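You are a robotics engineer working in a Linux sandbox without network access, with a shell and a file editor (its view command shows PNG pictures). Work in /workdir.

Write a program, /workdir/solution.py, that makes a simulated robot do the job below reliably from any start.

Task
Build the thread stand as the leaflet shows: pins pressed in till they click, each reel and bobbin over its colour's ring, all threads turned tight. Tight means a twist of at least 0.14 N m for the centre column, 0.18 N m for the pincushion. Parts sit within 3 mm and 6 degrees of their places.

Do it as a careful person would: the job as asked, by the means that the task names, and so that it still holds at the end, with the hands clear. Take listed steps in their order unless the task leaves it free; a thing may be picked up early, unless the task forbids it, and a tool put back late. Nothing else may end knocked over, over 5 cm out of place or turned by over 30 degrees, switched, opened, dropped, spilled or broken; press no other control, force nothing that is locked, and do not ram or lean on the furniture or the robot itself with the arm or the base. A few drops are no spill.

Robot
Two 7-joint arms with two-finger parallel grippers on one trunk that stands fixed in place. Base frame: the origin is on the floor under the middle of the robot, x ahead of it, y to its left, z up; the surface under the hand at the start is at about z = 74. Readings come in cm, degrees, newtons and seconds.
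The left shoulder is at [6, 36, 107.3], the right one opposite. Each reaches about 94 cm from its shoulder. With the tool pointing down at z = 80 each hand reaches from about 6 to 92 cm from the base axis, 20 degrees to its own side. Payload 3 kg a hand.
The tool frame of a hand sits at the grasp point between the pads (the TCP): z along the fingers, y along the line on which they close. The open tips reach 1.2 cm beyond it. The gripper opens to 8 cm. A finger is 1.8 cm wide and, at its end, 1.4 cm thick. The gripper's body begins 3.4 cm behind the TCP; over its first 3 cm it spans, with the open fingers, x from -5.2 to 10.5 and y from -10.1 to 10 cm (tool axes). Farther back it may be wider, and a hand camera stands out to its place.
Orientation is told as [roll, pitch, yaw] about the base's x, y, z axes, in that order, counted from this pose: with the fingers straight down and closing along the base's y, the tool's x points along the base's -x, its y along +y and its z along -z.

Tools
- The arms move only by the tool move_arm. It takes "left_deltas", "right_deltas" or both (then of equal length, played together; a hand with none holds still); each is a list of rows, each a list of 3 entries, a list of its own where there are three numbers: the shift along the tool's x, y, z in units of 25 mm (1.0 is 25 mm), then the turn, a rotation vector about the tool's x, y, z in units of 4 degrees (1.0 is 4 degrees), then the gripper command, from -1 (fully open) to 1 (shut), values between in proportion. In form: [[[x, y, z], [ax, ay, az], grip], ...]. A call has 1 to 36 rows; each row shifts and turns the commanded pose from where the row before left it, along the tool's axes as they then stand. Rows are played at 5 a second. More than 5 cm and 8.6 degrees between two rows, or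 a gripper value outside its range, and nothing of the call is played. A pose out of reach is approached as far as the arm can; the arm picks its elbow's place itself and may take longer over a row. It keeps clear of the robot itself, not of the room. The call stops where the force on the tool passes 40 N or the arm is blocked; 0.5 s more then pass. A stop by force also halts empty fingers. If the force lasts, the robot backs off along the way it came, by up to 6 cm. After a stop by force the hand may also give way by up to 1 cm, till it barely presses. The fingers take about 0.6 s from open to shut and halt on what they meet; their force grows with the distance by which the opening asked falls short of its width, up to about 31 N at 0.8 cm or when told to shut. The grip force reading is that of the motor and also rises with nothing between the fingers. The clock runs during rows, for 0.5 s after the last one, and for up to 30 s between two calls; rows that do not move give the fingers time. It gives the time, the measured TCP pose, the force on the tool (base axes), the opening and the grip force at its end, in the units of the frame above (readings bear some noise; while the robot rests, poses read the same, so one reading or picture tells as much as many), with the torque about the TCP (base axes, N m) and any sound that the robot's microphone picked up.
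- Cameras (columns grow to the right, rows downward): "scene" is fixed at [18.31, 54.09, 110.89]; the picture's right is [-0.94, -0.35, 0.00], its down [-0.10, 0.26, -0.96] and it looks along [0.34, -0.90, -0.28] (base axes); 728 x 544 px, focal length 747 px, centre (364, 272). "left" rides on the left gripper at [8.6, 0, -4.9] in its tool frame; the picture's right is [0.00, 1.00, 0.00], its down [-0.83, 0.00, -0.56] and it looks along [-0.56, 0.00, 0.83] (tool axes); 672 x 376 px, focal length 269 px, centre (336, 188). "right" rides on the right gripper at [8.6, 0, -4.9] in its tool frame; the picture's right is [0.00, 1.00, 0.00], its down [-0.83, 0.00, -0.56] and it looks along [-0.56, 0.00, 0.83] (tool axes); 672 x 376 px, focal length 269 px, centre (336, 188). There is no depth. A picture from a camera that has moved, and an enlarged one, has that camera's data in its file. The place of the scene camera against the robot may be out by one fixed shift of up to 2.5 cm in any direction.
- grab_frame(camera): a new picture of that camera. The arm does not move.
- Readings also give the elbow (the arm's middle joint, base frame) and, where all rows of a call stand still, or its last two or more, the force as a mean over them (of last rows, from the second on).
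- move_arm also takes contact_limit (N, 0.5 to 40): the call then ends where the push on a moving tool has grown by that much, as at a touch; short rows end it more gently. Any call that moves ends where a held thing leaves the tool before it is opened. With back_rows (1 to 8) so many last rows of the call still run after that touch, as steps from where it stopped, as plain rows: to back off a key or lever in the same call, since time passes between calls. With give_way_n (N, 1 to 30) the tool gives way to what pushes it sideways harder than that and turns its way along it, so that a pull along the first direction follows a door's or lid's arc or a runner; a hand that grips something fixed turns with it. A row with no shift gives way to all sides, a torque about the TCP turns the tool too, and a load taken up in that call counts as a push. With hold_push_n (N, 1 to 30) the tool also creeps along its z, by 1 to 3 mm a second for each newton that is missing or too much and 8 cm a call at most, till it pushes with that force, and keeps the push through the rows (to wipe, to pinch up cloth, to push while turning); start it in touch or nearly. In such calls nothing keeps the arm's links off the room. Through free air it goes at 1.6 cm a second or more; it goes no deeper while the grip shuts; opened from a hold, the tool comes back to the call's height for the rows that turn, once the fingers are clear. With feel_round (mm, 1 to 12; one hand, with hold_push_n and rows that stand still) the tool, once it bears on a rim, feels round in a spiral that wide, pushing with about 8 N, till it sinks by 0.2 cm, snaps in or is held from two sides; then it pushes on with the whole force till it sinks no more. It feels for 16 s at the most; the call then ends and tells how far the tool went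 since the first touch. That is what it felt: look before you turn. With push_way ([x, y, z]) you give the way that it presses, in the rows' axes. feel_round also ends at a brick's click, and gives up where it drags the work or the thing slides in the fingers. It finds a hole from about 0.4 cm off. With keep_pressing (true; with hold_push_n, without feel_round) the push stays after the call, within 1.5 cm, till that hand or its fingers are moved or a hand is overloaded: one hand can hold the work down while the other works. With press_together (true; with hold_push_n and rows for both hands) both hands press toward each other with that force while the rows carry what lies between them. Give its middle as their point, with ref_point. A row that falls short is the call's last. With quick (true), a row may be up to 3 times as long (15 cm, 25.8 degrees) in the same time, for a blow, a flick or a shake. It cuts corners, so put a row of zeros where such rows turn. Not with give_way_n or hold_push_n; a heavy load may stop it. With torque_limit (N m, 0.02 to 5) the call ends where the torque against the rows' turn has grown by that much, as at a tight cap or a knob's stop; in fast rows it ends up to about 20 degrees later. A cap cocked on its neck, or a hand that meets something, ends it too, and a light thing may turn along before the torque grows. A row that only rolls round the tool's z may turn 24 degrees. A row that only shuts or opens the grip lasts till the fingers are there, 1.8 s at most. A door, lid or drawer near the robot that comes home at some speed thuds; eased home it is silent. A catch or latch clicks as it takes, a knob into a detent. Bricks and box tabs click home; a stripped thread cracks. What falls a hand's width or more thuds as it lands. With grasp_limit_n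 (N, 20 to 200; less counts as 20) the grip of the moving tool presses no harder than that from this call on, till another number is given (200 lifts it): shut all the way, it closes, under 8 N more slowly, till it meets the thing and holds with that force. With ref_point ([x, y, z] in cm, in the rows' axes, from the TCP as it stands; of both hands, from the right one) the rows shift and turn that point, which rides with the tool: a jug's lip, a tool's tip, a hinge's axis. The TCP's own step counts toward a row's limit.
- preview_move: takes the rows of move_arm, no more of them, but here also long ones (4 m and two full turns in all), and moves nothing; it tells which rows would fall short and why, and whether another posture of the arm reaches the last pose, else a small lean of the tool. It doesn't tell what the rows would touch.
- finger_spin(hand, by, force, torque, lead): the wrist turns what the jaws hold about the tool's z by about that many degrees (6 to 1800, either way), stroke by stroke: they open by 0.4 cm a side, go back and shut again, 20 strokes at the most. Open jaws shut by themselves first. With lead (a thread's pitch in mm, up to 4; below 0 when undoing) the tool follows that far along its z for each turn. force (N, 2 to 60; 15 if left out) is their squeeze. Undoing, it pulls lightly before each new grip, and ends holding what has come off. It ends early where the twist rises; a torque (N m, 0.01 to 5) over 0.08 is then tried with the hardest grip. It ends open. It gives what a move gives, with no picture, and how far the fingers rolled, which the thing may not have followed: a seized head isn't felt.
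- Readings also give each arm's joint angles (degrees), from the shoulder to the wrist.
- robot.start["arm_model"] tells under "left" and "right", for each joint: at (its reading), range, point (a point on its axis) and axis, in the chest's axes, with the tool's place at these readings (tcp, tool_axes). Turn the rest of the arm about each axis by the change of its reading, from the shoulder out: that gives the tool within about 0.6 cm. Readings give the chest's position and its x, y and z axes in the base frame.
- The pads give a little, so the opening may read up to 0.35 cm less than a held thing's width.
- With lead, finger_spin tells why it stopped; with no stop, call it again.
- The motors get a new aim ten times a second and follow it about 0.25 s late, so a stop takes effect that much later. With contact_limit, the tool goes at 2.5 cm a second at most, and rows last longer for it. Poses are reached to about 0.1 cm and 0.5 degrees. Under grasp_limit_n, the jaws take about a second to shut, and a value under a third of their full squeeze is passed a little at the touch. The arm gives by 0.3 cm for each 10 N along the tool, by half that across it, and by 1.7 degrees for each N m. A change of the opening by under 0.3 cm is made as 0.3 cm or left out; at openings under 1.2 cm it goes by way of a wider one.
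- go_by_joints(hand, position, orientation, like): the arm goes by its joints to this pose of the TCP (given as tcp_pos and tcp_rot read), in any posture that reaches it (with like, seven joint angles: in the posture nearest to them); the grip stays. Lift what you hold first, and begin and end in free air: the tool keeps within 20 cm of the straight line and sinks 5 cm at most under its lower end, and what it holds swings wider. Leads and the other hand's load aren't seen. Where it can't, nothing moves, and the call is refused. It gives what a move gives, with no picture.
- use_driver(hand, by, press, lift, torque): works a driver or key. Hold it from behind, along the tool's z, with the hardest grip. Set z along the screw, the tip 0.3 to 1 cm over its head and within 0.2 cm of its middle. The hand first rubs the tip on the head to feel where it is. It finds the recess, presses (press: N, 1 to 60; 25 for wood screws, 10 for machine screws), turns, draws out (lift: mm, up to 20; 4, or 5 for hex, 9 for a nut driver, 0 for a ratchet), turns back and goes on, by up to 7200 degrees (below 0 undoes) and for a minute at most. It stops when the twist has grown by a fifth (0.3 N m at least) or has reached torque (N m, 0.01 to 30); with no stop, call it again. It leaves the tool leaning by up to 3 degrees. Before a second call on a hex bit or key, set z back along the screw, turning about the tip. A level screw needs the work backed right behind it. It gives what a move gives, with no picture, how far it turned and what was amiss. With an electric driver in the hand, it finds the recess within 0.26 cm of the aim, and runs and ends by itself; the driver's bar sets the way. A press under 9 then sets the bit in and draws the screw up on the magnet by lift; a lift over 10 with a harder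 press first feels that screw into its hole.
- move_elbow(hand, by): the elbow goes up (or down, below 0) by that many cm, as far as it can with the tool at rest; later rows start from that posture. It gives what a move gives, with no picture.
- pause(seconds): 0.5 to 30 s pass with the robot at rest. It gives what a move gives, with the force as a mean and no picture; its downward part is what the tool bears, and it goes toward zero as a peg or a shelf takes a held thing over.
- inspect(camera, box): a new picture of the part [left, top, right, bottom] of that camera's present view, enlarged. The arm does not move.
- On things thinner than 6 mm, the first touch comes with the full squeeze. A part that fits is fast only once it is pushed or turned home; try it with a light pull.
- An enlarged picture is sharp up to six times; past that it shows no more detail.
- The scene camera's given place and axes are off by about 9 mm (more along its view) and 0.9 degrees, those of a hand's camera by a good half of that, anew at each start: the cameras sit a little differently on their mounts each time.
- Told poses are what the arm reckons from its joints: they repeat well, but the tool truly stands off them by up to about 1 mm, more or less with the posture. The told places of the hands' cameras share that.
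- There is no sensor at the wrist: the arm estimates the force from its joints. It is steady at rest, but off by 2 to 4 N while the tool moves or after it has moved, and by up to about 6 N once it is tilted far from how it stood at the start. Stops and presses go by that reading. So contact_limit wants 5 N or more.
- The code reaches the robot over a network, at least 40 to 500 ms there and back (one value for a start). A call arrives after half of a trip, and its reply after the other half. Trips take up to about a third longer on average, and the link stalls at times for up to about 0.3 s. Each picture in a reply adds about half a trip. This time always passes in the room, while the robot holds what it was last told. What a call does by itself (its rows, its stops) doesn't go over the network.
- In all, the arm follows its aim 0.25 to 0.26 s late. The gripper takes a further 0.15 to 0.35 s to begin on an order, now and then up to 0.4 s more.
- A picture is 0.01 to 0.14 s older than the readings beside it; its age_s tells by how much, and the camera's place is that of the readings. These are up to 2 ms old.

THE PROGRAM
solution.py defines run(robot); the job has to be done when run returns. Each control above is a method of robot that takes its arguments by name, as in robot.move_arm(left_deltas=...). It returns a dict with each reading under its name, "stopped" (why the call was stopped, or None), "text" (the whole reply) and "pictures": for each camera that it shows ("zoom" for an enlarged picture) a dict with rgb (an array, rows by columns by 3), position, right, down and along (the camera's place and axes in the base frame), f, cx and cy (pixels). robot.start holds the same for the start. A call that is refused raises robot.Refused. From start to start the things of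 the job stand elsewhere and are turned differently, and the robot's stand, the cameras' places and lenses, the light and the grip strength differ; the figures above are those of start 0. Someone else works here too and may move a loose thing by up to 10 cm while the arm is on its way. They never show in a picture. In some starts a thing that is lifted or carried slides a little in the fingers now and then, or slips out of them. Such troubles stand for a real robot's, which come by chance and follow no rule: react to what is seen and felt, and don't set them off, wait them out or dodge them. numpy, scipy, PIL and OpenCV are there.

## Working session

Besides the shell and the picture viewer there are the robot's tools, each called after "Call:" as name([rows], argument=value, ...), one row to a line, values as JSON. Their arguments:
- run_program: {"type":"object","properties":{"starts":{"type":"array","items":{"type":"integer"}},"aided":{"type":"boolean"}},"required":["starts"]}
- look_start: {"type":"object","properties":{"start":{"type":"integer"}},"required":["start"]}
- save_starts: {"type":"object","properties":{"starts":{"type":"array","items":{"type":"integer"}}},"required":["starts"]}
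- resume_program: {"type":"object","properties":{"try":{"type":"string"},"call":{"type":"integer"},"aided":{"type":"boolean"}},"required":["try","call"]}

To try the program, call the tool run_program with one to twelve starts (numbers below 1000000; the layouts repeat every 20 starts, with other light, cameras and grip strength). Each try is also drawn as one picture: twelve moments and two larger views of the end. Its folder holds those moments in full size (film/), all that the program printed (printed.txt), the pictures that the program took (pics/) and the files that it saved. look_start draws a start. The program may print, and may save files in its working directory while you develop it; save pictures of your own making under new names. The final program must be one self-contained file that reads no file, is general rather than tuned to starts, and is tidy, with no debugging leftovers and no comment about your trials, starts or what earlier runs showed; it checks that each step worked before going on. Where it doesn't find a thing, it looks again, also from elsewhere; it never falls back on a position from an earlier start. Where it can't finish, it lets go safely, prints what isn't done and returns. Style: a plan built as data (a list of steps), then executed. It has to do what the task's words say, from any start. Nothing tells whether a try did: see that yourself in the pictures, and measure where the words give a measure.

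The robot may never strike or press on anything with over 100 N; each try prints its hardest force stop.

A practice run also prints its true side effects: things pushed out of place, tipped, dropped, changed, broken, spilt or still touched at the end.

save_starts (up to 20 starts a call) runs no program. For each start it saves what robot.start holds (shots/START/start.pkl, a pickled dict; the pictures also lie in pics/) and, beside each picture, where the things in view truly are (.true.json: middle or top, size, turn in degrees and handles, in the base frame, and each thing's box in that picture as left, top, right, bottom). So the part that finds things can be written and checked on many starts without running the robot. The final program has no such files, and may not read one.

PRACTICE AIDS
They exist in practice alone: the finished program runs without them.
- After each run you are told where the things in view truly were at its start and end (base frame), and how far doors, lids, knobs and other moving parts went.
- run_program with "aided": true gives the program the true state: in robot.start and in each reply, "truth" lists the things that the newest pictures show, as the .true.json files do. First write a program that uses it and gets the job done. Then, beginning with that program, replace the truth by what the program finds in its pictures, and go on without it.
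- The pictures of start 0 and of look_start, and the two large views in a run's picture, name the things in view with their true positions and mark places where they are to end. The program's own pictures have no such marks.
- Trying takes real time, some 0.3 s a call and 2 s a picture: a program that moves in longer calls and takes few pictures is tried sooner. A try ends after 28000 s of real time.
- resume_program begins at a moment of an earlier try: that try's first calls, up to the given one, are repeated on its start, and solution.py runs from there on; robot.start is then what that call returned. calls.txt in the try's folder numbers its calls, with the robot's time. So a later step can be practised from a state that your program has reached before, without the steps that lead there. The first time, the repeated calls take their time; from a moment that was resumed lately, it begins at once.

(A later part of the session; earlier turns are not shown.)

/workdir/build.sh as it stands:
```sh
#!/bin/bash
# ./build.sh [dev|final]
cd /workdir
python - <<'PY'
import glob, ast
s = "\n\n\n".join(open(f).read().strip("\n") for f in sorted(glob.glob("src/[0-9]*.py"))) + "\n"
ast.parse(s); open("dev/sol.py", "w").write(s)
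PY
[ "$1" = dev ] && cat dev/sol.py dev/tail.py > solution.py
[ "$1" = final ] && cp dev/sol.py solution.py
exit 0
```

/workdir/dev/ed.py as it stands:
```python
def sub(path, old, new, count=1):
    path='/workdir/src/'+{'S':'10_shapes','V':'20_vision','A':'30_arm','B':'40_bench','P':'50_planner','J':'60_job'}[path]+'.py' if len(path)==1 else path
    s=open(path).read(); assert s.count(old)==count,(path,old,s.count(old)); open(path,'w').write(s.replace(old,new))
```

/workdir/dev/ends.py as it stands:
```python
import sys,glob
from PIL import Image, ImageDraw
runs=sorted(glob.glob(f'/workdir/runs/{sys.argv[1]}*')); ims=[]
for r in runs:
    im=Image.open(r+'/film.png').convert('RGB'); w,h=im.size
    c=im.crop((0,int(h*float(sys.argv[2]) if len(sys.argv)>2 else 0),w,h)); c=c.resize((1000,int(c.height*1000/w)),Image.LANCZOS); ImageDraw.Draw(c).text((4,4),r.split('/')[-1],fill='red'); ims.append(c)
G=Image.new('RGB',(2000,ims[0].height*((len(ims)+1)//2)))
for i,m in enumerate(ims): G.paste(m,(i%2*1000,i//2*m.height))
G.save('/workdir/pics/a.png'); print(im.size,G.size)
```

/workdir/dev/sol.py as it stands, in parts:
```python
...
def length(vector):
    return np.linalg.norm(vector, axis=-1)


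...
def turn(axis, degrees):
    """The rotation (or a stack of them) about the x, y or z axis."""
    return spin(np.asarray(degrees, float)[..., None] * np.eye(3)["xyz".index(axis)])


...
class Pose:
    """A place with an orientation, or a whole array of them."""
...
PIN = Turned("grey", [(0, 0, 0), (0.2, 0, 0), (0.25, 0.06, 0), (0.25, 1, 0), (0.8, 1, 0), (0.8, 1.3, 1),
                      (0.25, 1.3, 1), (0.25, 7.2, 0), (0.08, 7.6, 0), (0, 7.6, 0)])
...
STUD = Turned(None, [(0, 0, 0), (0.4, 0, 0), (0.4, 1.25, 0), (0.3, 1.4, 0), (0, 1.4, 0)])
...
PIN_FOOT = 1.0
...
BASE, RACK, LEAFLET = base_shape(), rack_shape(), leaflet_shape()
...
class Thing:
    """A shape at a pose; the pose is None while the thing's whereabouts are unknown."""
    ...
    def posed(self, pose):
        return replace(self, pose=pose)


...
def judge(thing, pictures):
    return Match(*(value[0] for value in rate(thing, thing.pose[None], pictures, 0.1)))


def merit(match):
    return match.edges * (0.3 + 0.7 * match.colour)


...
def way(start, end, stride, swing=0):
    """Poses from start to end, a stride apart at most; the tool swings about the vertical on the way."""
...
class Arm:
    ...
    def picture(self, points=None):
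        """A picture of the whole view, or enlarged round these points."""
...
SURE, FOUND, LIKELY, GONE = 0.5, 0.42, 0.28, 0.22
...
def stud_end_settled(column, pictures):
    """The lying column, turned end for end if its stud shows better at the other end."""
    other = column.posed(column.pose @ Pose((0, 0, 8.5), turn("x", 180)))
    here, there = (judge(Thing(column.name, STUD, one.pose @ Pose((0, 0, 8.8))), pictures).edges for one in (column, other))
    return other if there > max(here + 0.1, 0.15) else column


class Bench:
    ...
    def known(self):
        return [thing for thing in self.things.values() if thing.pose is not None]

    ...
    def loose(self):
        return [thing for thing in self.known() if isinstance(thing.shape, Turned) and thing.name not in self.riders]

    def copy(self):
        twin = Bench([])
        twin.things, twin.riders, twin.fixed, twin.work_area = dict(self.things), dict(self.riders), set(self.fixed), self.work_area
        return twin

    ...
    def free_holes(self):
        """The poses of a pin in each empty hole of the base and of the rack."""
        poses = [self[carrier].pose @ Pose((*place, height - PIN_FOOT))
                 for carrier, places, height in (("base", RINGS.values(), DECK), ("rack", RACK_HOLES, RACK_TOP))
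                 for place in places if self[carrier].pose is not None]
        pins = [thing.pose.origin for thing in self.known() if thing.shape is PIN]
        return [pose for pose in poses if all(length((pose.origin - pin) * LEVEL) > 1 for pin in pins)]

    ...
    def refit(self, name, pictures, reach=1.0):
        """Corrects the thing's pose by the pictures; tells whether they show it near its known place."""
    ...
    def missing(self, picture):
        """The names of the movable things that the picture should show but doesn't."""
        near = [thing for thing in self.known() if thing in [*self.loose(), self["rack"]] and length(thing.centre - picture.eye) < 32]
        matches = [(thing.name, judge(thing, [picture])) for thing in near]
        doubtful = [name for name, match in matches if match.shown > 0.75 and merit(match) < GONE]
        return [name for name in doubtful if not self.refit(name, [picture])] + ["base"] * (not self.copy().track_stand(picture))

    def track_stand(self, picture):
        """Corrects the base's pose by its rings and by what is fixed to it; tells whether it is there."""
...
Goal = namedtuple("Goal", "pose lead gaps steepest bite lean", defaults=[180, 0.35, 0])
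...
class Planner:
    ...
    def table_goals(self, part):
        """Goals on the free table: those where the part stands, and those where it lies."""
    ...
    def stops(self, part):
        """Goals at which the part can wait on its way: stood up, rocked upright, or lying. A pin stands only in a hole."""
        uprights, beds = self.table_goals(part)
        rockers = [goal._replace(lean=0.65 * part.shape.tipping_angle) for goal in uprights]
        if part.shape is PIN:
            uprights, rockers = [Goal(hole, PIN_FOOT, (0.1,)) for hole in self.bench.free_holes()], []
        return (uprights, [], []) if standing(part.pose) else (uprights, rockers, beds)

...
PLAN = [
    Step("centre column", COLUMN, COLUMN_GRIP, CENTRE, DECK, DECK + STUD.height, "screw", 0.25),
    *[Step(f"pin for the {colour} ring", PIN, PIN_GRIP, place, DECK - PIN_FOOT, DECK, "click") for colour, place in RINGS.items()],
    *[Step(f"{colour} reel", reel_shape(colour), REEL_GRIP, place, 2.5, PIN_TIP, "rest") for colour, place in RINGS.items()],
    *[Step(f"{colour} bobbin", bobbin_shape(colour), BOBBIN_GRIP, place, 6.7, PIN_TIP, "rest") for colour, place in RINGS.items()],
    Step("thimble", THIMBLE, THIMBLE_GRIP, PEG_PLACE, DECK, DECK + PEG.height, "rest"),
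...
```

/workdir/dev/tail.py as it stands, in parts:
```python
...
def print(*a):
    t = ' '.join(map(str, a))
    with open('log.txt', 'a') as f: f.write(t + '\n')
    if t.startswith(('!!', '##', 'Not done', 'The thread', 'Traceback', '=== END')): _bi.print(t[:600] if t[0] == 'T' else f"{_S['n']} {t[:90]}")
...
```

```bash
cd /workdir; cp -r src old/src_ctx10; cd dev; cat > /tmp/e.py <<'EOF'
from ed import sub
sub('B','''    """The lying column, turned end for end if its stud shows better at the other end."""
    other = column.posed(column.pose @ Pose((0, 0, 8.5), turn("x", 180)))
    here, there = (judge(Thing(column.name, STUD, one.pose @ Pose((0, 0, 8.8))), pictures).edges for one in (column, other))
    return other if there > max(here + 0.1, 0.15) else column
''','''    """The lying column, turned end for end if it and its stud match the pictures clearly better that way."""
    def evidence(one):
        return 3 * merit(judge(one, pictures)) + judge(Thing(one.name, STUD, one.pose @ Pose((0, 0, 8.8))), pictures).edges

    other = column.posed(column.pose @ Pose((0, 0, 8.5), turn("x", 180)))
    return other if evidence(other) > evidence(column) + 0.1 else column
''')
sub('B','''        near = [thing for thing in self.known() if thing in [*self.loose(), self["rack"]] and length(thing.centre - picture.eye) < 32]
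        matches = [(thing.name, judge(thing, [picture])) for thing in near]
        doubtful = [name for name, match in matches if match.shown > 0.75 and merit(match) < GONE]
        return [name for name in doubtful if not self.refit(name, [picture])] + ["base"] * (not self.copy().track_stand(picture))
''','''        movable = self.loose() + [thing for thing in self.known() if thing.shape is RACK]
        matches = [(thing.name, judge(thing, [picture])) for thing in movable if length(thing.centre - picture.eye) < 32]
        doubtful = [name for name, match in matches if match.shown > 0.75 and merit(match) < GONE]
        gone = [name for name in doubtful if not self.refit(name, [picture])]
        return gone if self.copy().track_stand(picture) else gone + ["base"]
''')
sub('P','''        """Goals at which the part can wait on its way: stood up, rocked upright, or lying. A pin stands only in a hole."""
        uprights, beds = self.table_goals(part)
        rockers = [goal._replace(lean=0.65 * part.shape.tipping_angle) for goal in uprights]
        if part.shape is PIN:
            uprights, rockers = [Goal(hole, PIN_FOOT, (0.1,)) for hole in self.bench.free_holes()], []
''','''        """Goals at which the part can wait: stood up, rocked upright if it is squat, or lying. A pin stands only in a hole."""
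        uprights, beds = self.table_goals(part)
        rockers = [goal._replace(lean=0.65 * part.shape.tipping_angle) for goal in uprights if part.shape.tipping_angle > 25]
        if part.shape is PIN:
            uprights = [Goal(hole, PIN_FOOT, (0.1,)) for hole in self.bench.free_holes()]
''')
EOF
PYTHONPATH=. python /tmp/e.py; cd ..; ./build.sh dev; cd dev; python -c "
from sol import *
for s in PLAN[::4]+PLAN[-2:]: print(s.part, round(s.shape.tipping_angle))"; cat t56.py
```

```text
centre column 20
pin for the red ring 4
red reel 37
red bobbin 58
button dish 82
pincushion 29
# whole job planned offline on every layout, with routes
from common import *
from t47 import R, tilt
np.set_printoptions(precision=0,suppress=True,linewidth=220)
def first_bench(run):
    RR=recs(run); n=[k for k in sorted(RR) if RR[k]['tag'].startswith('pick')][0]; return rec_bench(RR[n])
def simulate(b):
    job=Job(R); job.bench=b; pl=job.planner=Planner(b,job.arms,job.planner.grips); out=[]
    for a in job.arms: a.aim=a.pose=a.home
    def go(a,goal,opening,tag):
        for o in job.arms:
            if o is not a and apart(o.aim,o.home)[0]>5: go(o,o.home,o.opening,'home')
        try: legs=joined(a.route(goal,b.cloud(),opening)); e=a.ease(legs,b.cloud()).min(); 
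        except Trouble as t: out.append(f'!!NOROUTE {tag} {a.side[0]} {a.aim.origin}->{goal.origin}'); e=0
        if e<-2: out.append(f'({tag} e{e:.0f})')
        a.aim=a.pose=goal; a.opening=opening
    def do(t,label):
        a=t.arm; go(a,t.pick.raised(HOVER),t.grip.opening,label+' pick'); a.aim=a.pose=t.pick; a.opening=1.0
        a.load=t.part.posed(t.pick.inverse()@t.part.pose); b.forget(t.part.name)
        place,gap=pl.placing(a,t.goal,t.grip); go(a,place.raised(t.goal.lead+LIFT-gap),1.0,label+' place')
        a.load=None; a.opening=t.grip.opening; a.aim=a.pose=place.raised(3.5); b.put(t.part.posed(t.goal.pose))
        e=a.ease(t.pick,b.cloud())
        if a.side=='left' or t.cost>5.5 or label[0]=='*' or e<3: out.append(f'{label}:{a.side[0]} c{t.cost:.1f} t{tilt(t.pick):.0f} e{e:.0f}/{a.ease(place,b.cloud()):.0f} {t.part.centre[:2]}')
    for step in PLAN:
        part,later=b[step.part],Planner(b.copy(),pl.arms,pl.grips)
        if part not in b.loose(): continue
        for e in PLAN[:PLAN.index(step)]: later.bench.mount(e.part,'base',Pose((*e.place,e.height)))
        now,lat=(least_cost(p.picks(part,step.grip)) for p in (pl,later))
        if lat>max(now+1,3) and (t:=pl.relay(part,step.grip,later.onward(step.grip,job.seat(step)))): do(t,'*out '+step.part)
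    for step in PLAN:
        for k in range(6):
            goal=job.seat(step); t=pl.next_move(b[step.part],goal)
            if not t or isinstance(t,Shove): out.append(f'!!FAIL {step.part} {b[step.part].centre}'); break
            do(t,('' if t.goal is goal or step.shape is COLUMN else '*relay ')+t.part.name)
            if t.goal is goal: break
        b.mount(step.part,'base',Pose((*step.place,step.height)))
    return out
if __name__=='__main__':
    runs={}
    for d in sorted(glob.glob('/workdir/runs/02[0-5]_*/recs.pkl')): name=d.split('/')[-2]; runs[int(name.split('start')[1])%20]=name
    for lay in sorted(runs)[int(sys.argv[1])::2]:
        t0=time.time(); print(lay,' | '.join(simulate(first_bench(runs[lay]))),f'({time.time()-t0:.0f}s)',flush=True)
```

```bash
cd /workdir/dev; export OMP_NUM_THREADS=1 OPENBLAS_NUM_THREADS=1; (python t56.py 0 > /tmp/a0 2>&1 &  python t56.py 1 > /tmp/a1 2>&1; wait); sort -n /tmp/a0 /tmp/a1 | cut -c1-400
```

```text
Still running in the background as job /tmp/bash_jobs.1000/1c0d14d5a097 (pid 10446).
```

Call:
run_program(starts=[72,73,74,75,76,77])

```text
start 72: the program ran to its end; ended at 1039 s after 308 calls; force stops 0; side effects: none; picture: runs/040_start72/film.png
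truly, at the start (base frame, cm): stand base middle [67.0, -35.6, 75.8], turned -179.0 degrees; red reel middle [49.1, -11.7, 76.1], turned -117.0 degrees; red bobbin middle [58.4, -58.9, 74.6], turned 87.0 degrees; yellow reel middle [57.8, 0.1, 76.1], turned -77.0 degrees; yellow bobbin middle [74.5, -7.1, 74.6], turned -131.0 degrees; blue reel middle [69.4, -20.9, 76.1], turned 82.0 degrees; blue bobbin middle [52.3, -28.0, 74.6], turned 69.0 degrees; green reel middle [72.3, 5.2, 76.1], turned 66.0 degrees; green bobbin middle [53.4, -19.7, 74.6], turned 166.0 degrees; thimble middle [57.1, -51.7, 75.1], turned 167.0 degrees; button dish middle [71.9, -57.2, 74.9], turned -177.0 degrees; reel pin middle [64.5, -1.5, 78.4], turned 90.0 degrees; reel pin middle [64.5, -6.5, 78.4], turned 90.0 degrees; reel pin middle [64.5, -11.5, 78.4], turned 90.0 degrees; reel pin middle [64.5, -16.5, 78.4], turned 90.0 degrees; centre column middle [47.7, -56.7, 75.6], turned 55.0 degrees
truly, at the end (base frame, cm): stand base middle [67.0, -35.6, 75.8], turned -179.0 degrees; red reel middle [73.2, -31.9, 78.6], turned -116.0 degrees; red bobbin middle [73.2, -31.9, 81.3], turned 114.0 degrees; yellow reel middle [73.4, -39.2, 78.6], turned -77.0 degrees; yellow bobbin middle [73.3, -39.1, 81.3], turned -130.0 degrees; blue reel middle [61.0, -39.3, 78.6], turned 82.0 degrees; blue bobbin middle [60.9, -39.2, 81.3], turned 119.0 degrees; green reel middle [60.7, -32.0, 78.6], turned 67.0 degrees; green bobbin middle [60.8, -32.0, 81.3], turned 166.0 degrees; thimble middle [67.0, -30.8, 77.3], turned -67.0 degrees; button dish middle [67.1, -35.6, 85.6], turned -179.0 degrees; reel pin middle [73.2, -31.9, 79.0], turned 93.0 degrees; reel pin middle [73.3, -39.1, 79.0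], turned 28.0 degrees; reel pin middle [60.9, -39.3, 79.0], turned 90.0 degrees; reel pin middle [60.8, -32.1, 79.0], turned 91.0 degrees; centre column middle [67.0, -35.6, 81.3], turned -118.0 degrees
The thread stand is built.
308 === END calls 308 wall 1029

start 73: the program ran to its end; ended at 1347 s after 379 calls; force stops 0; side effects: none; picture: runs/040_start73/film.png
truly, at the start (base frame, cm): stand base middle [61.0, -26.5, 75.8], turned -90.0 degrees; red reel middle [48.5, -17.6, 76.1], turned 157.0 degrees; red bobbin middle [74.4, -12.6, 74.6], turned 106.0 degrees; yellow reel middle [47.2, -1.4, 76.1], turned -69.0 degrees; yellow bobbin middle [58.1, -11.5, 74.6], turned 153.0 degrees; blue reel middle [51.0, 6.9, 76.1], turned -131.0 degrees; blue bobbin middle [48.1, -32.0, 74.6], turned -84.0 degrees; green reel middle [74.9, -6.8, 76.1], turned -65.0 degrees; green bobbin middle [69.8, -13.3, 74.6], turned 43.0 degrees; thimble middle [58.3, -53.3, 75.1], turned 92.0 degrees; button dish middle [64.6, -44.4, 74.9], turned 69.0 degrees; reel pin middle [64.5, 3.5, 78.4], turned 90.0 degrees; reel pin middle [64.5, -1.5, 78.4], turned 90.0 degrees; reel pin middle [64.5, -6.5, 78.4], turned 90.0 degrees; reel pin middle [64.5, -11.5, 78.4], turned 90.0 degrees; centre column middle [51.1, -44.3, 75.6], turned -90.0 degrees
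truly, at the end (base frame, cm): stand base middle [61.0, -26.5, 75.8], turned -90.0 degrees; red reel middle [57.4, -20.2, 78.6], turned 157.0 degrees; red bobbin middle [57.4, -20.3, 81.3], turned 103.0 degrees; yellow reel middle [64.6, -20.2, 78.6], turned -55.0 degrees; blue reel middle [64.6, -32.7, 78.6], turned -129.0 degrees; blue bobbin middle [64.6, -32.8, 81.3], turned -83.0 degrees; green reel middle [57.4, -32.8, 78.6], turned -64.0 degrees; green bobbin middle [57.4, -32.7, 81.3], turned 53.0 degrees; thimble middle [56.3, -26.5, 77.3], turned 76.0 degrees; button dish middle [61.1, -26.5, 85.6], turned -45.0 degrees; reel pin middle [57.4, -20.3, 79.0], turned 91.0 degrees; reel pin middle [64.6, -32.7, 79.0], turned 91.0 degrees; reel pin middle [57.4, -32.7, 79.0], turned 88.0 degrees; centre column middle [61.0, -26.5, 81.3], turned 91.0 degrees; pincushion middle [61.0, -26.5, 87.7], turned 67.0 degrees; handle nut middle [60.0, 44.9, 86.7], turned -90.0 degrees
295 !! the button dish is not seen on its seat
326 !! the button dish has shifted in the fingers
The thread stand is built.
379 === END calls 379 wall 1282

start 74: the program ran to its end; ended at 1205 s after 323 calls; force stops 0; side effects: none; picture: runs/040_start74/film.png
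truly, at the start (base frame, cm): stand base middle [68.3, -27.1, 75.8], turned -104.0 degrees; red reel middle [84.4, -27.8, 76.1], turned 159.0 degrees; red bobbin middle [86.7, -14.0, 74.6], turned 121.0 degrees; yellow reel middle [69.4, -0.1, 76.1], turned -161.0 degrees; yellow bobbin middle [71.2, -41.9, 74.6], turned -1.0 degrees; blue reel middle [80.6, -20.9, 76.1], turned 177.0 degrees; blue bobbin middle [61.0, 2.5, 74.6], turned 45.0 degrees; green reel middle [79.1, 5.9, 76.1], turned -106.0 degrees; green bobbin middle [55.7, -11.1, 74.6], turned 127.0 degrees; thimble middle [54.0, -19.0, 75.1], turned 138.0 degrees; button dish middle [71.2, -50.9, 74.9], turned -94.0 degrees; reel pin middle [74.5, 3.5, 78.4], turned 90.0 degrees; reel pin middle [74.5, -1.5, 78.4], turned 90.0 degrees; reel pin middle [74.5, -6.5, 78.4], turned 90.0 degrees; reel pin middle [74.5, -11.5, 78.4], turned 90.0 degrees; centre column middle [84.0, -36.7, 75.6], turned 51.0 degrees
truly, at the end (base frame, cm): stand base middle [68.3, -27.1, 75.8], turned -104.0 degrees; red reel middle [66.3, -20.1, 78.6], turned 125.0 degrees; red bobbin middle [66.3, -20.2, 81.3], turned 15.0 degrees; yellow reel middle [73.3, -21.9, 78.6], turned -166.0 degrees; yellow bobbin middle [73.3, -21.9, 81.3], turned -45.0 degrees; blue reel middle [70.3, -34.0, 78.6], turned 161.0 degrees; blue bobbin middle [70.2, -33.9, 81.3], turned 51.0 degrees; green reel middle [63.3, -32.1, 78.6], turned -51.0 degrees; green bobbin middle [63.2, -32.2, 81.3], turned 122.0 degrees; thimble middle [63.7, -25.9, 77.3], turned -178.0 degrees; button dish middle [68.3, -27.1, 85.6], turned -99.0 degrees; reel pin middle [66.3, -20.2, 79.0], turned 85.0 degrees; reel pin middle [73.3, -21.9, 79.0],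 turned 86.0 degrees; reel pin middle [70.2, -34.0, 79.0], turned 95.0 degrees; reel pin middle [63.2, -32.2, 79.0], turned 87.0 degrees; centre column middle [68.3, -27.1, 81.3], turned -121.0 degrees
273 !! the button dish has shifted in the fingers
The thread stand is built.
323 === END calls 323 wall 1105

start 75: the program ran to its end; ended at 1190 s after 302 calls; force stops 0; side effects: none; picture: runs/040_start75/film.png
truly, at the start (base frame, cm): stand base middle [58.7, -29.3, 75.8], turned 174.0 degrees; red reel middle [48.4, -12.1, 76.1], turned -85.0 degrees; red bobbin middle [44.2, -25.0, 74.6], turned 48.0 degrees; yellow reel middle [47.9, -3.1, 76.1], turned 114.0 degrees; yellow bobbin middle [42.1, -6.7, 74.6], turned -173.0 degrees; blue reel middle [68.6, -16.7, 76.1], turned 123.0 degrees; blue bobbin middle [42.8, -12.8, 74.6], turned -99.0 degrees; green reel middle [65.9, -3.2, 76.1], turned 27.0 degrees; green bobbin middle [56.2, -51.9, 74.6], turned -108.0 degrees; thimble middle [62.9, -40.6, 75.1], turned 22.0 degrees; button dish middle [69.7, -53.0, 74.9], turned 81.0 degrees; reel pin middle [59.5, -1.5, 78.4], turned 90.0 degrees; reel pin middle [59.5, -6.5, 78.4], turned 90.0 degrees; reel pin middle [59.5, -11.5, 78.4], turned 90.0 degrees; reel pin middle [59.5, -16.5, 78.4], turned 90.0 degrees; centre column middle [43.6, -39.7, 75.6], turned 102.0 degrees
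truly, at the end (base frame, cm): stand base middle [58.7, -29.2, 75.8], turned 174.0 degrees; red reel middle [65.3, -26.3, 78.6], turned -81.0 degrees; red bobbin middle [65.2, -26.3, 81.3], turned 72.0 degrees; yellow reel middle [64.4, -33.3, 78.6], turned 119.0 degrees; yellow bobbin middle [64.6, -33.4, 81.3], turned -172.0 degrees; blue reel middle [52.2, -32.1, 78.6], turned 147.0 degrees; blue bobbin middle [52.1, -32.2, 81.3], turned -94.0 degrees; green reel middle [52.9, -25.1, 78.6], turned 32.0 degrees; green bobbin middle [52.9, -25.0, 81.3], turned -110.0 degrees; thimble middle [59.0, -24.5, 77.3], turned -164.0 degrees; button dish middle [58.7, -29.3, 85.6], turned 81.0 degrees; reel pin middle [65.2, -26.2, 79.0], turned 93.0 degrees; reel pin middle [64.5, -33.4, 79.0], turned 95.0 degrees; reel pin middle [52.1, -32.2, 79.0], turned 146.0 degrees; reel pin middle [52.8, -25.0, 79.0], turned 75.0 degrees; centre column middle [58.7, -29.2, 81.3], turned -60.0 degrees
The thread stand is built.
302 === END calls 302 wall 1119

start 76: the program ran to its end; ended at 1166 s after 314 calls; force stops 0; side effects: none; picture: runs/040_start76/film.png
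truly, at the start (base frame, cm): stand base middle [53.4, -26.7, 75.8], turned -93.0 degrees; red reel middle [70.8, -35.8, 76.1], turned 41.0 degrees; red bobbin middle [52.0, -13.6, 74.6], turned 66.0 degrees; yellow reel middle [52.2, -2.0, 76.1], turned 52.0 degrees; yellow bobbin middle [65.8, -26.1, 74.6], turned -102.0 degrees; blue reel middle [70.0, -2.5, 76.1], turned -140.0 degrees; blue bobbin middle [38.9, -43.8, 74.6], turned -178.0 degrees; green reel middle [44.3, -10.6, 76.1], turned 35.0 degrees; green bobbin middle [52.1, -48.0, 74.6], turned 169.0 degrees; thimble middle [69.7, -48.1, 75.1], turned 7.0 degrees; button dish middle [60.5, -45.5, 74.9], turned 88.0 degrees; reel pin middle [59.5, 3.5, 78.4], turned 90.0 degrees; reel pin middle [59.5, -1.5, 78.4], turned 90.0 degrees; reel pin middle [59.5, -6.5, 78.4], turned 90.0 degrees; reel pin middle [59.5, -11.5, 78.4], turned 90.0 degrees; centre column middle [47.9, -51.6, 75.6], turned 166.0 degrees
truly, at the end (base frame, cm): stand base middle [53.4, -26.7, 75.8], turned -93.0 degrees; red reel middle [50.0, -20.4, 78.6], turned 79.0 degrees; red bobbin middle [50.1, -20.3, 81.3], turned 104.0 degrees; yellow reel middle [57.2, -20.7, 78.6], turned 49.0 degrees; yellow bobbin middle [57.3, -20.6, 81.3], turned -174.0 degrees; blue reel middle [56.7, -33.0, 78.6], turned -142.0 degrees; blue bobbin middle [56.7, -33.1, 81.3], turned 180.0 degrees; green reel middle [49.5, -32.8, 78.6], turned 43.0 degrees; green bobbin middle [49.5, -32.7, 81.3], turned -153.0 degrees; thimble middle [48.8, -26.5, 77.3], turned 84.0 degrees; button dish middle [53.4, -26.7, 85.6], turned 83.0 degrees; reel pin middle [50.1, -20.3, 79.0], turned 89.0 degrees; reel pin middle [57.3, -20.7, 79.0], turned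 86.0 degrees; reel pin middle [56.7, -33.1, 79.0], turned 89.0 degrees; reel pin middle [49.5, -32.7, 79.0], turned 86.0 degrees; centre column middle [53.4, -26.7, 81.3], turned -128.0 degrees
The thread stand is built.
314 === END calls 314 wall 1073

start 77: the program ran to its end; ended at 1121 s after 341 calls; force stops 0; side effects: none; picture: runs/040_start77/film.png
truly, at the start (base frame, cm): stand base middle [55.0, -25.8, 75.8], turned -91.0 degrees; red reel middle [76.3, 6.0, 76.1], turned 34.0 degrees; red bobbin middle [68.0, -40.6, 74.6], turned 21.0 degrees; yellow reel middle [70.5, 1.6, 76.1], turned 96.0 degrees; yellow bobbin middle [49.9, -2.8, 74.6], turned -119.0 degrees; blue reel middle [43.9, 4.2, 76.1], turned 131.0 degrees; blue bobbin middle [42.5, -20.9, 74.6], turned 27.0 degrees; green reel middle [67.9, -16.7, 76.1], turned 32.0 degrees; green bobbin middle [43.8, -12.5, 74.6], turned -131.0 degrees; thimble middle [40.6, -27.9, 75.1], turned -100.0 degrees; button dish middle [57.0, -50.5, 74.9], turned 172.0 degrees; reel pin middle [59.5, 3.5, 78.4], turned 90.0 degrees; reel pin middle [59.5, -1.5, 78.4], turned 90.0 degrees; reel pin middle [59.5, -6.5, 78.4], turned 90.0 degrees; reel pin middle [59.5, -11.5, 78.4], turned 90.0 degrees; centre column middle [47.6, -39.1, 75.6], turned 147.0 degrees
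truly, at the end (base frame, cm): stand base middle [55.0, -25.8, 75.8], turned -91.0 degrees; red reel middle [51.6, -19.4, 78.6], turned -68.0 degrees; red bobbin middle [51.6, -19.5, 81.3], turned -134.0 degrees; yellow reel middle [58.7, -19.6, 78.6], turned 95.0 degrees; yellow bobbin middle [58.8, -19.7, 81.3], turned -112.0 degrees; blue reel middle [58.5, -32.0, 78.6], turned 138.0 degrees; blue bobbin middle [58.6, -32.0, 81.3], turned 27.0 degrees; green reel middle [51.3, -32.0, 78.6], turned 61.0 degrees; green bobbin middle [51.4, -31.9, 81.3], turned -132.0 degrees; thimble middle [50.3, -25.7, 77.3], turned -101.0 degrees; button dish middle [55.0, -25.7, 85.6], turned 165.0 degrees; reel pin middle [51.6, -19.5, 79.0], turned 91.0 degrees; reel pin middle [58.5, -32.0, 79.0], turned 90.0 degrees; reel pin middle [51.3, -31.9, 79.0], turned 88.0 degrees; centre column middle [55.0, -25.8, 81.3], turned -170.0 degrees; pincushion middle [55.0, -25.8, 87.7], turned 79.0 degrees
237 !! the red bobbin has shifted in the fingers
288 !! not in the expected place: button dish
The thread stand is built.
341 === END calls 341 wall 1076
```

```bash
cat /tmp/bash_jobs.1000/1c0d14d5a097/stdout; cd /workdir; python dev/ends.py 040 0.6
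```

```text
0 *out blue bobbin:r c6.3 t22 e5/42 [ 34. -33.] | centre column:r c6.4 t-12 e7/5 [ 36. -40.] | *relay thimble:r c2.0 t0 e18/14 [ 43. -57.] | thimble:l c12.3 t45 e30/29 [ 37. -11.] | *relay pincushion:r c4.1 t-22 e10/22 [ 32. -52.] (86s)
1 red reel:r c5.5 t32 e10/36 [83.  2.] | thimble:r c6.6 t45 e47/37 [ 59. -54.] (51s)
2 thimble:l c13.9 t32 e20/22 [ 63. -18.] (46s)
3 thimble:r c6.5 t45 e28/35 [ 71. -45.] (47s)
4 thimble:l c12.5 t45 e17/20 [ 51. -33.] (70s)
5 *out blue bobbin:r c3.1 t0 e46/46 [ 68. -20.] | centre column:l c9.6 t45 e21/36 [ 42. -20.] | thimble:r c7.7 t-22 e18/23 [ 43. -42.] (55s)
6 yellow bobbin:r c5.7 t32 e4/45 [82.  6.] | thimble:l c12.4 t45 e29/18 [ 50. -19.] (60s)
7 thimble:r c8.0 t32 e27/16 [ 42. -36.] (49s)
8 *relay thimble:r c1.6 t0 e29/33 [ 51. -55.] | thimble:l c12.3 t45 e33/24 [ 52. -15.] (57s)
9 centre column:r c8.7 t-25 e2/22 [ 64. -16.] | (thimble place e-4) | thimble:r c11.4 t32 e30/0 [ 47. -35.] | (button dish pick e-3) (47s)
10 *relay thimble:r c1.9 t0 e45/26 [ 70. -24.] | thimble:l c12.4 t45 e37/23 [44. -8.] (59s)
11 centre column:r c4.6 t-25 e3/22 [ 48. -23.] | (thimble place e-4) | thimble:r c8.4 t45 e18/6 [ 43. -43.] (49s)
12 thimble:r c6.4 t45 e39/46 [ 57. -52.] (48s)
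13 *relay thimble:r c1.5 t0 e38/36 [ 58. -53.] | thimble:l c12.4 t45 e24/26 [ 53. -11.] (62s)
14 thimble:r c7.9 t45 e39/8 [ 54. -19.] (64s)
15 thimble:r c6.5 t45 e45/51 [ 63. -41.] (50s)
16 *relay thimble:r c1.5 t0 e46/27 [ 70. -48.] | thimble:l c12.7 t45 e18/25 [ 50. -10.] (58s)
17 centre column:l c12.6 t-25 e5/40 [ 48. -39.] | thimble:l c12.3 t45 e30/25 [ 41. -28.] (45s)
18 *relay thimble:r c1.8 t-0 e43/30 [ 66. -19.] | thimble:l c12.3 t45 e30/25 [43. -5.] (50s)
19 green bobbin:r c7.8 t45 e25/21 [ 40. -34.] | yellow bobbin:r c6.2 t22 e9/40 [ 32. -22.] | red bobbin:r c3.7 t0 e3/15 [ 32. -15.] | *relay thimble:r c2.8 t0 e35/2 [ 58. -32.] | (thimble place e-3) | thimble:l c12.3 t45 e45/27 [ 33. -17.] | (home e-3) | pincushion:l c7.7 t0 e31/51 [ 35. -33.] (74s)
(1280, 1000) (2000, 936)
```

View /workdir/pics/a.png

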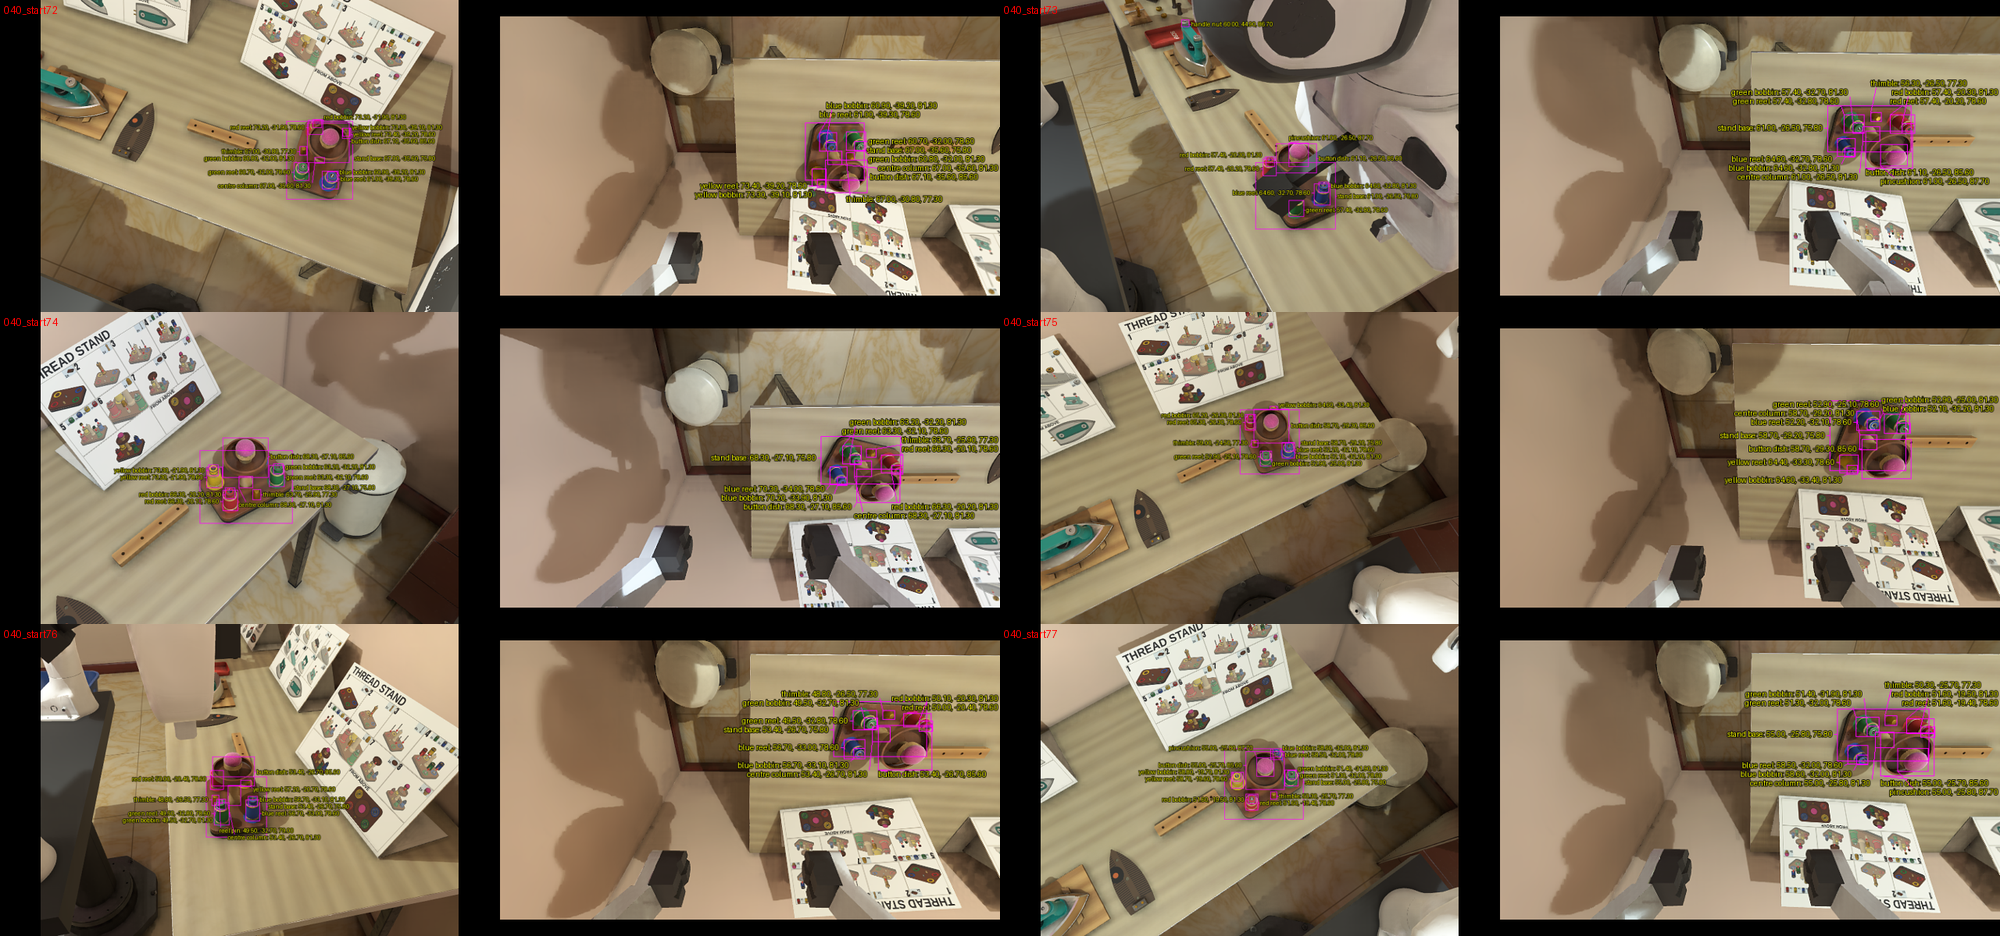

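```bash
cd /workdir; awk '/=== button dish/{f=1} /=== pincushion/{f=0} f' runs/040_start73/log.txt | cut -c1-190 | head -120
```

```text
=== button dish call 265 wall 836
   next_move button dish right cost 2.2 yaw 30 tilt 0 roll 0 direct 
  266 t928 l move_a36  [43.85 59.25 120.13] [0.2 -0.6 0.1] F[-0 -1 -1] w2.92 J[20 -31 -41 121 -20 82 -14] 
  267 t929 l move_a5  [43.88 59.23 120.12] [0.2 -0.5 0.1] F[-0 -0 -1] w2.92 J[21 -30 -41 121 -20 82 -14] 
  268 t931 l move_e {'by': 30} [43.90 59.22 120.11] [0.2 -0.5 0.1] F[-0 -0 -1] w2.92 J[0 -24 -26 122 -10 80 -22] left hand out of reach, approached as far as the arm can: row 1
  269 t936 r move_a23  [66.92 -48.54 80.04] [0.1 0.2 30.3] F[-2 -1 0] w2.18 J[-2 36 -10 110 10 34 -48] 
  270 picture pick/new
   refit button dish True [64.65 -44.47 74.00] ax[0.00 -0.00 1.00] [0.88 0.96 0.89] 
   track_stand True [61.04 -26.51 74.05] -89.8 [0.45 0.36] 
  271 t939 r move_a3  [66.95 -48.44 80.03] [0.1 0.2 30.3] F[-1 -0 0] w2.18 J[-2 36 -10 110 10 34 -48] 
  272 t942 r move_a9 {'contact_limit': 10} [66.96 -48.47 76.16] [0.1 0.2 30.3] F[0 0 1] w2.18 J[-2 42 -10 108 12 31 -50] 
  273 t944 r move_a3  [66.97 -48.47 76.17] [0.0 0.2 30.3] F[0 0 1] w0.24 J[-2 42 -10 108 12 31 -50] 
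   pick button dish held [-0.02 4.60 2.17] ax[0.00 -0.00 -1.00] (12s)
  274 t952 r move_a26  [63.34 -30.42 90.84] [0.2 0.4 30.8] F[-0 1 -0] w0.17 J[13 18 -8 121 4 42 -28] 
  275 picture line_up/engage
   measure_load [0.45 4.33 2.17] ax[0.00 -0.00 -1.00] [0.41 0.91 0.78] 
   track_stand True [61.02 -26.54 74.05] -90.2 [0.22 0.25] [0.07 0.23] [0.38 0.39] [0.81 0.84] 
  276 t955 r move_a3 {'contact_limit': 10} [63.60 -30.03 90.83] [0.2 0.4 30.8] F[-0 1 0] w0.17 J[13 18 -8 120 4 42 -27] 
  277 picture line_up/engage
   measure_load [0.61 3.89 2.17] ax[0.00 -0.00 -1.00] [0.43 0.98 0.80] 
   track_stand True [61.05 -26.50 74.05] -90.2 [0.24 0.23] [0.06 0.23] [0.41 0.44] [0.80 0.86] 
  278 t958 r move_a3 {'contact_limit': 10} [63.58 -29.53 90.90] [0.2 0.4 30.8] F[-1 0 0] w0.17 J[14 18 -8 120 4 42 -27] 
  279 picture line_up/engage
   measure_load [0.63 3.88 2.17] ax[0.00 -0.00 -1.00] [0.43 0.98 0.80] 
   track_stand True [61.04 -26.52 74.05] -90.1 [0.09 0.23] [0.43 0.45] [0.81 0.86] 
  280 t962 r move_a7  [63.56 -29.55 88.99] [0.2 0.4 30.8] F[0 -0 -0] w0.17 J[14 20 -7 121 4 40 -27] 
  281 t964 r move_a12 {'contact_limit': 7} [63.66 -29.64 88.42] [0.5 0.3 30.8] F[-0 -1 4] w0.17 J[13 21 -7 120 4 39 -28] stopped in row 8 (right hand): touch
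   lower False above 1.54 lead 1.70 gap 0.10 foot [0.01 -0.12] load [0.63 3.88 2.17] (4s)
  282 t966 r move_a6  [63.52 -29.53 90.44] [0.2 0.4 30.8] F[-0 -1 0] w0.14 J[14 18 -7 120 4 42 -27] 
  283 picture line_up/engage
   measure_load [0.62 3.92 2.06] ax[0.00 -0.00 -1.00] [0.36 0.93 0.80] 
   track_stand True [61.03 -26.50 74.05] -90.2 [0.02 0.24] [0.52 0.54] [0.80 0.85] 
  284 t970 r move_a6  [63.54 -29.46 88.91] [-0.2 0.1 30.8] F[-0 -0 1] w0.14 J[14 20 -7 121 3 39 -27] 
  285 t973 r move_a12 {'contact_limit': 7} [63.65 -29.62 88.42] [0.2 0.0 30.7] F[1 -2 6] w0.17 J[13 21 -7 121 4 39 -27] stopped in row 7 (right hand): touch
   lower False above 1.63 lead 1.70 gap 0.10 foot [0.04 -0.09] load [0.62 3.92 2.06] (5s)
  286 t975 r move_a6  [63.52 -29.40 88.73] [0.0 0.4 31.2] F[-1 0 3] w0.14 J[13 20 -7 121 3 39 -27] 
  287 t977 r move_a6  [63.48 -29.44 88.82] [-0.1 0.4 31.1] F[-2 1 1] w0.14 J[13 20 -7 121 3 39 -27] 
  288 t979 r move_a5  [63.58 -29.50 88.91] [-0.1 0.4 31.1] F[-2 1 1] w0.14 J[13 20 -7 121 3 40 -27] 
  289 t981 r move_a13 {'contact_limit': 7} [63.66 -29.64 88.25] [0.1 0.3 31.2] F[-0 1 4] w0.20 J[13 21 -7 121 4 39 -27] stopped in row 8 (right hand): touch
  290 t984 r move_a9 {'contact_limit': 13} [63.70 -29.63 87.28] [0.1 0.2 31.1] F[-0 -2 12] w0.37 J[13 22 -6 121 4 38 -28] 
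   lower True above 0.48 lead 1.70 gap 0.10 foot [0.04 -0.13] load [0.62 3.92 2.06] (12s)
  291 t986 r move_a4 {'contact_limit': 7} [63.71 -29.62 87.23] [0.5 0.2 31.2] F[-2 -3 18] w0.37 J[12 22 -6 120 4 38 -28] 
   lower True above 0.46 lead 1.70 gap 0.10 foot [0.05 -0.12] load [0.62 3.92 2.06] (4s)
  292 t987 r move_a4 {'contact_limit': 7} [63.77 -29.70 87.37] [1.1 0.1 31.3] F[-0 -0 4] w0.31 J[12 22 -6 120 5 38 -29] stopped in row 4 (right hand): touch
   lower True above 0.64 lead 1.70 gap 0.10 foot [0.06 -0.20] load [0.62 3.92 2.06] (3s)
  293 t989 r move_a3  [63.79 -29.77 87.43] [1.1 0.2 31.4] F[-1 -1 3] w2.18 J[12 22 -6 120 5 39 -29] 
  294 t991 r move_a6  [63.75 -29.61 90.60] [1.0 0.1 31.3] F[-2 0 0] w2.21 J[12 19 -6 120 4 42 -28] 
  295 picture leave/rest
   track_stand True [61.04 -26.52 74.05] -90.1 [0.06 0.24] [0.70 0.63] [0.84 0.88] 
!! the button dish is not seen on its seat
=== button dish call 295 wall 924
  296 t995 r move_a6  [63.78 -29.54 96.92] [1.0 0.1 31.3] F[-1 1 1] w2.21 J[12 13 -6 118 3 50 -27] 
  297 t997 r move_a3  [63.78 -29.54 96.90] [1.0 0.1 31.3] F[-1 1 0] w0.00 J[12 13 -6 118 3 50 -27] 
  298 t1001 r move_a15  [60.88 -26.48 92.53] [-0.2 19.9 -25.3] F[-1 1 0] w0.00 J[15 21 -9 110 14 67 24] 
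  299 picture look_at/looks_round
  300 t1006 r move_a16  [60.90 -26.66 92.47] [0.0 20.0 44.8] F[-1 2 0] w0.00 J[16 21 -3 110 -10 66 -26] 
  301 picture look_at/looks_round
  302 t1011 r move_a16  [62.25 -29.69 92.21] [-0.2 10.2 109.6] F[0 0 -0] w0.00 J[5 14 3 125 -17 40 -89] 
  303 picture look_at/looks_round
   seek button dish True [64.70 -26.94 80.36] ax[0.89 0.12 0.44] [0.69 0.93 1.74] (10s)
  304 t1025 r move_a15  [66.56 -25.38 91.50] [-0.2 20.1 53.9] F[-1 -0 0] w0.00 J[18 30 -5 98 -12 68 -35] 
  305 picture look_at/looks_round
  306 t1030 r move_a19  [67.04 -27.90 91.51] [-0.3 19.9 -36.2] F[-1 -0 0] w0.00 J[14 31 -12 97 19 70 30] 
  307 picture look_at/looks_round
   refit button dish True [64.71 -26.94 80.37] ax[0.89 0.12 0.44] [0.83 0.88 1.98] 
   next_move button dish right cost 5.8 yaw 17 tilt 17 roll 18 direct 
  308 t1038 r move_a17  [67.81 -30.88 83.84] [18.5 16.5 22.0] F[-1 1 1] w2.21 J[3 42 -2 90 14 71 -25] 
  309 picture pick/new
   refit button dish True [64.67 -26.94 80.37] ax[0.89 0.12 0.44] [0.64 0.90 0.86] 
   track_stand True [61.01 -26.52 74.05] -90.1 [0.82 0.99] [0.05 0.23] [0.47 0.43] [0.66 0.57] [0.35 0.30] [0.33 0.27] [0.84 0.89] [0.70 0.58] [0.90 0.95] 
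  310 t1042 r move_a3  [67.82 -30.87 83.84] [18.5 16.5 22.5] F[-1 1 0] w2.21 J[3 42 -2 90 14 71 -26] 
  311 t1044 r move_a9 {'contact_limit': 10} [67.87 -30.89 80.04] [18.5 16.5 22.5] F[-1 -0 0] w2.21 J[5 46 -4 89 15 68 -27] 
  312 t1046 r move_a5  [67.83 -30.92 79.87] [18.5 16.5 22.5] F[-0 0 1] w2.21 J[4 46 -4 89 15 68 -27] 
  313 t1048 r move_a3  [67.91 -30.90 80.04] [18.7 16.4 22.5] F[0 1 2] w0.20 J[4 46 -4 89 15 68 -27] 
   pick button dish held [1.51 4.60 1.67] ax[-0.71 0.00 -0.71] (11s)
  314 t1056 r move_a26  [65.53 -26.58 90.82] [0.0 -44.7 89.8] F[0 0 0] w0.20 J[-24 27 24 114 45 52 -123] 
  315 picture line_up/engage
   measure_load [2.00 4.56 1.18] ax[-0.71 0.00 -0.71] [0.53 0.96 0.77] 
   track_stand True [61.01 -26.42 74.05] -90.0 [0.39 0.36] 
  316 t1059 r move_a4 {'contact_limit': 10} [65.47 -25.83 90.80] [0.0 -44.7 89.8] F[0 0 0] w0.20 J[-23 27 25 114 46 51 -123] 
  317 picture line_up/engage
   measure_load [1.98 4.52 1.20] ax[-0.71 0.00 -0.71] [0.55 0.98 0.77] 
   track_stand True [61.02 -26.39 74.05] -89.9 [0.49 0.47] [0.72 0.64] 
  318 t1063 r move_a7  [65.46 -25.87 88.97] [0.0 -44.7 89.8] F[-0 0 -0] w0.20 J[-23 29 25 114 46 50 -124] 
  319 t1065 r move_a6  [65.54 -25.82 89.03] [0.0 -44.7 89.8] F[0 1 -0] w0.20 J[-23 29 25 114 46 50 -124] 
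  320 t1068 r move_a12 {'contact_limit': 7} [65.61 -25.81 88.42] [0.2 -44.7 89.6] F[0 2 2] w0.20 J[-23 30 25 114 45 50 -124] stopped in row 7 (right hand): touch
  321 t1070 r move_a9 {'contact_limit': 13} [65.65 -25.85 88.18] [0.9 -44.7 88.9] F[1 1 6] w0.20 J[-23 30 24 114 45 50 -124] stopped in row 7 (right hand): touch
   lower False above 1.24 lead 1.70 gap 0.10 foot [0.02 -0.09] load [1.98 4.52 1.20] (9s)
  322 t1072 r move_a6  [65.42 -25.84 90.28] [0.0 -44.6 89.9] F[-1 1 -1] w0.17 J[-23 28 25 114 45 51 -123] 
  323 picture line_up/engage
  324 t1082 r move_a31  [50.70 -13.84 83.60] [0.2 34.8 0.2] F[-1 1 1] w0.17 J[22 30 -0 111 13 72 14] 
  325 t1086 r move_a19 {'contact_limit': 7} [50.67 -13.83 80.33] [0.2 34.8 0.2] F[-2 0 1] w0.17 J[22 34 -0 111 14 68 13] 
  326 t1088 r move_a3  [50.67 -13.83 80.33] [0.2 34.8 0.2] F[-1 0 1] w2.18 J[22 34 -0 111 14 68 13] 
!! the button dish has shifted in the fingers
=== button dish call 326 wall 1015
  327 t1092 r move_a11  [50.64 -13.92 96.86] [0.1 34.8 0.2] F[-0 0 0] w2.18 J[22 18 -0 109 12 86 17] 
  328 t1093 r move_a3  [50.64 -13.92 96.86] [0.1 34.8 0.2] F[-0 0 0] w0.00 J[22 18 -0 109 12 86 17] 
  329 t1096 r move_a10  [49.96 -7.81 92.51] [0.3 19.9 -2.3] F[-1 2 -0] w0.00 J[27 16 2 119 11 63 25] 
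  330 picture look_at/looks_round
  331 t1101 r move_a16  [50.09 -7.96 92.43] [0.3 20.0 67.4] F[-0 -0 0] w0.00 J[28 16 8 118 -14 64 -24] 
  332 picture look_at/looks_round
  333 t1106 r move_a16  [52.47 -10.29 92.11] [-0.3 9.9 132.3] F[-0 2 -1] w0.00 J[18 9 12 132 -19 38 -87] 
  334 picture look_at/looks_round
   seek button dish True [43.92 -9.86 74.00] ax[0.00 0.00 1.00] [0.86 0.74 2.97] 
  335 t1112 r move_a14  [44.22 -8.13 85.59] [0.0 20.0 79.4] F[-1 1 1] w0.00 J[33 16 7 131 -19 50 -26] 
  336 picture look_at/looks_round
  337 t1118 r move_a19  [45.64 -10.18 85.55] [0.3 19.9 -10.2] F[-2 1 1] w0.00 J[28 16 2 131 16 49 27] 
  338 picture look_at/looks_round
   refit button dish True [43.94 -9.84 74.00] ax[0.00 0.00 1.00] [0.92 0.92 2.00] 
   next_move button dish right cost 2.2 yaw 120 tilt -0 roll 0 direct 
  339 t1126 r move_a24  [47.95 -7.50 79.98] [0.0 -0.1 119.9] F[-3 0 -0] w2.21 J[16 24 16 135 -17 23 -74] 
  340 picture pick/new
   refit button dish True [43.93 -9.79 74.00] ax[0.00 -0.00 1.00] [0.90 0.76 0.89] 
   track_stand True [61.02 -26.39 74.05] -89.9  
  341 t1129 r move_a3  [47.95 -7.50 79.98] [0.0 -0.1 119.9] F[-3 0 0] w2.21 J[16 24 16 135 -17 23 -74] 
  342 t1132 r move_a9 {'contact_limit': 10} [47.95 -7.46 76.12] [0.0 -0.1 119.9] F[-2 -0 -0] w2.21 J[18 30 13 133 -20 19 -71] 
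  343 t1133 r move_a3  [47.95 -7.46 76.13] [0.0 -0.1 119.9] F[-2 -1 -0] w0.17 J[18 30 13 133 -20 19 -71] 
   pick button dish held [0.02 4.60 2.13] ax[-0.00 -0.00 -1.00] (7s)
  344 t1141 r move_a28  [65.04 -24.08 90.80] [0.0 0.0 119.9] F[-2 1 -0] w0.17 J[-3 22 15 115 -8 44 -103] 
  345 picture line_up/engage
```

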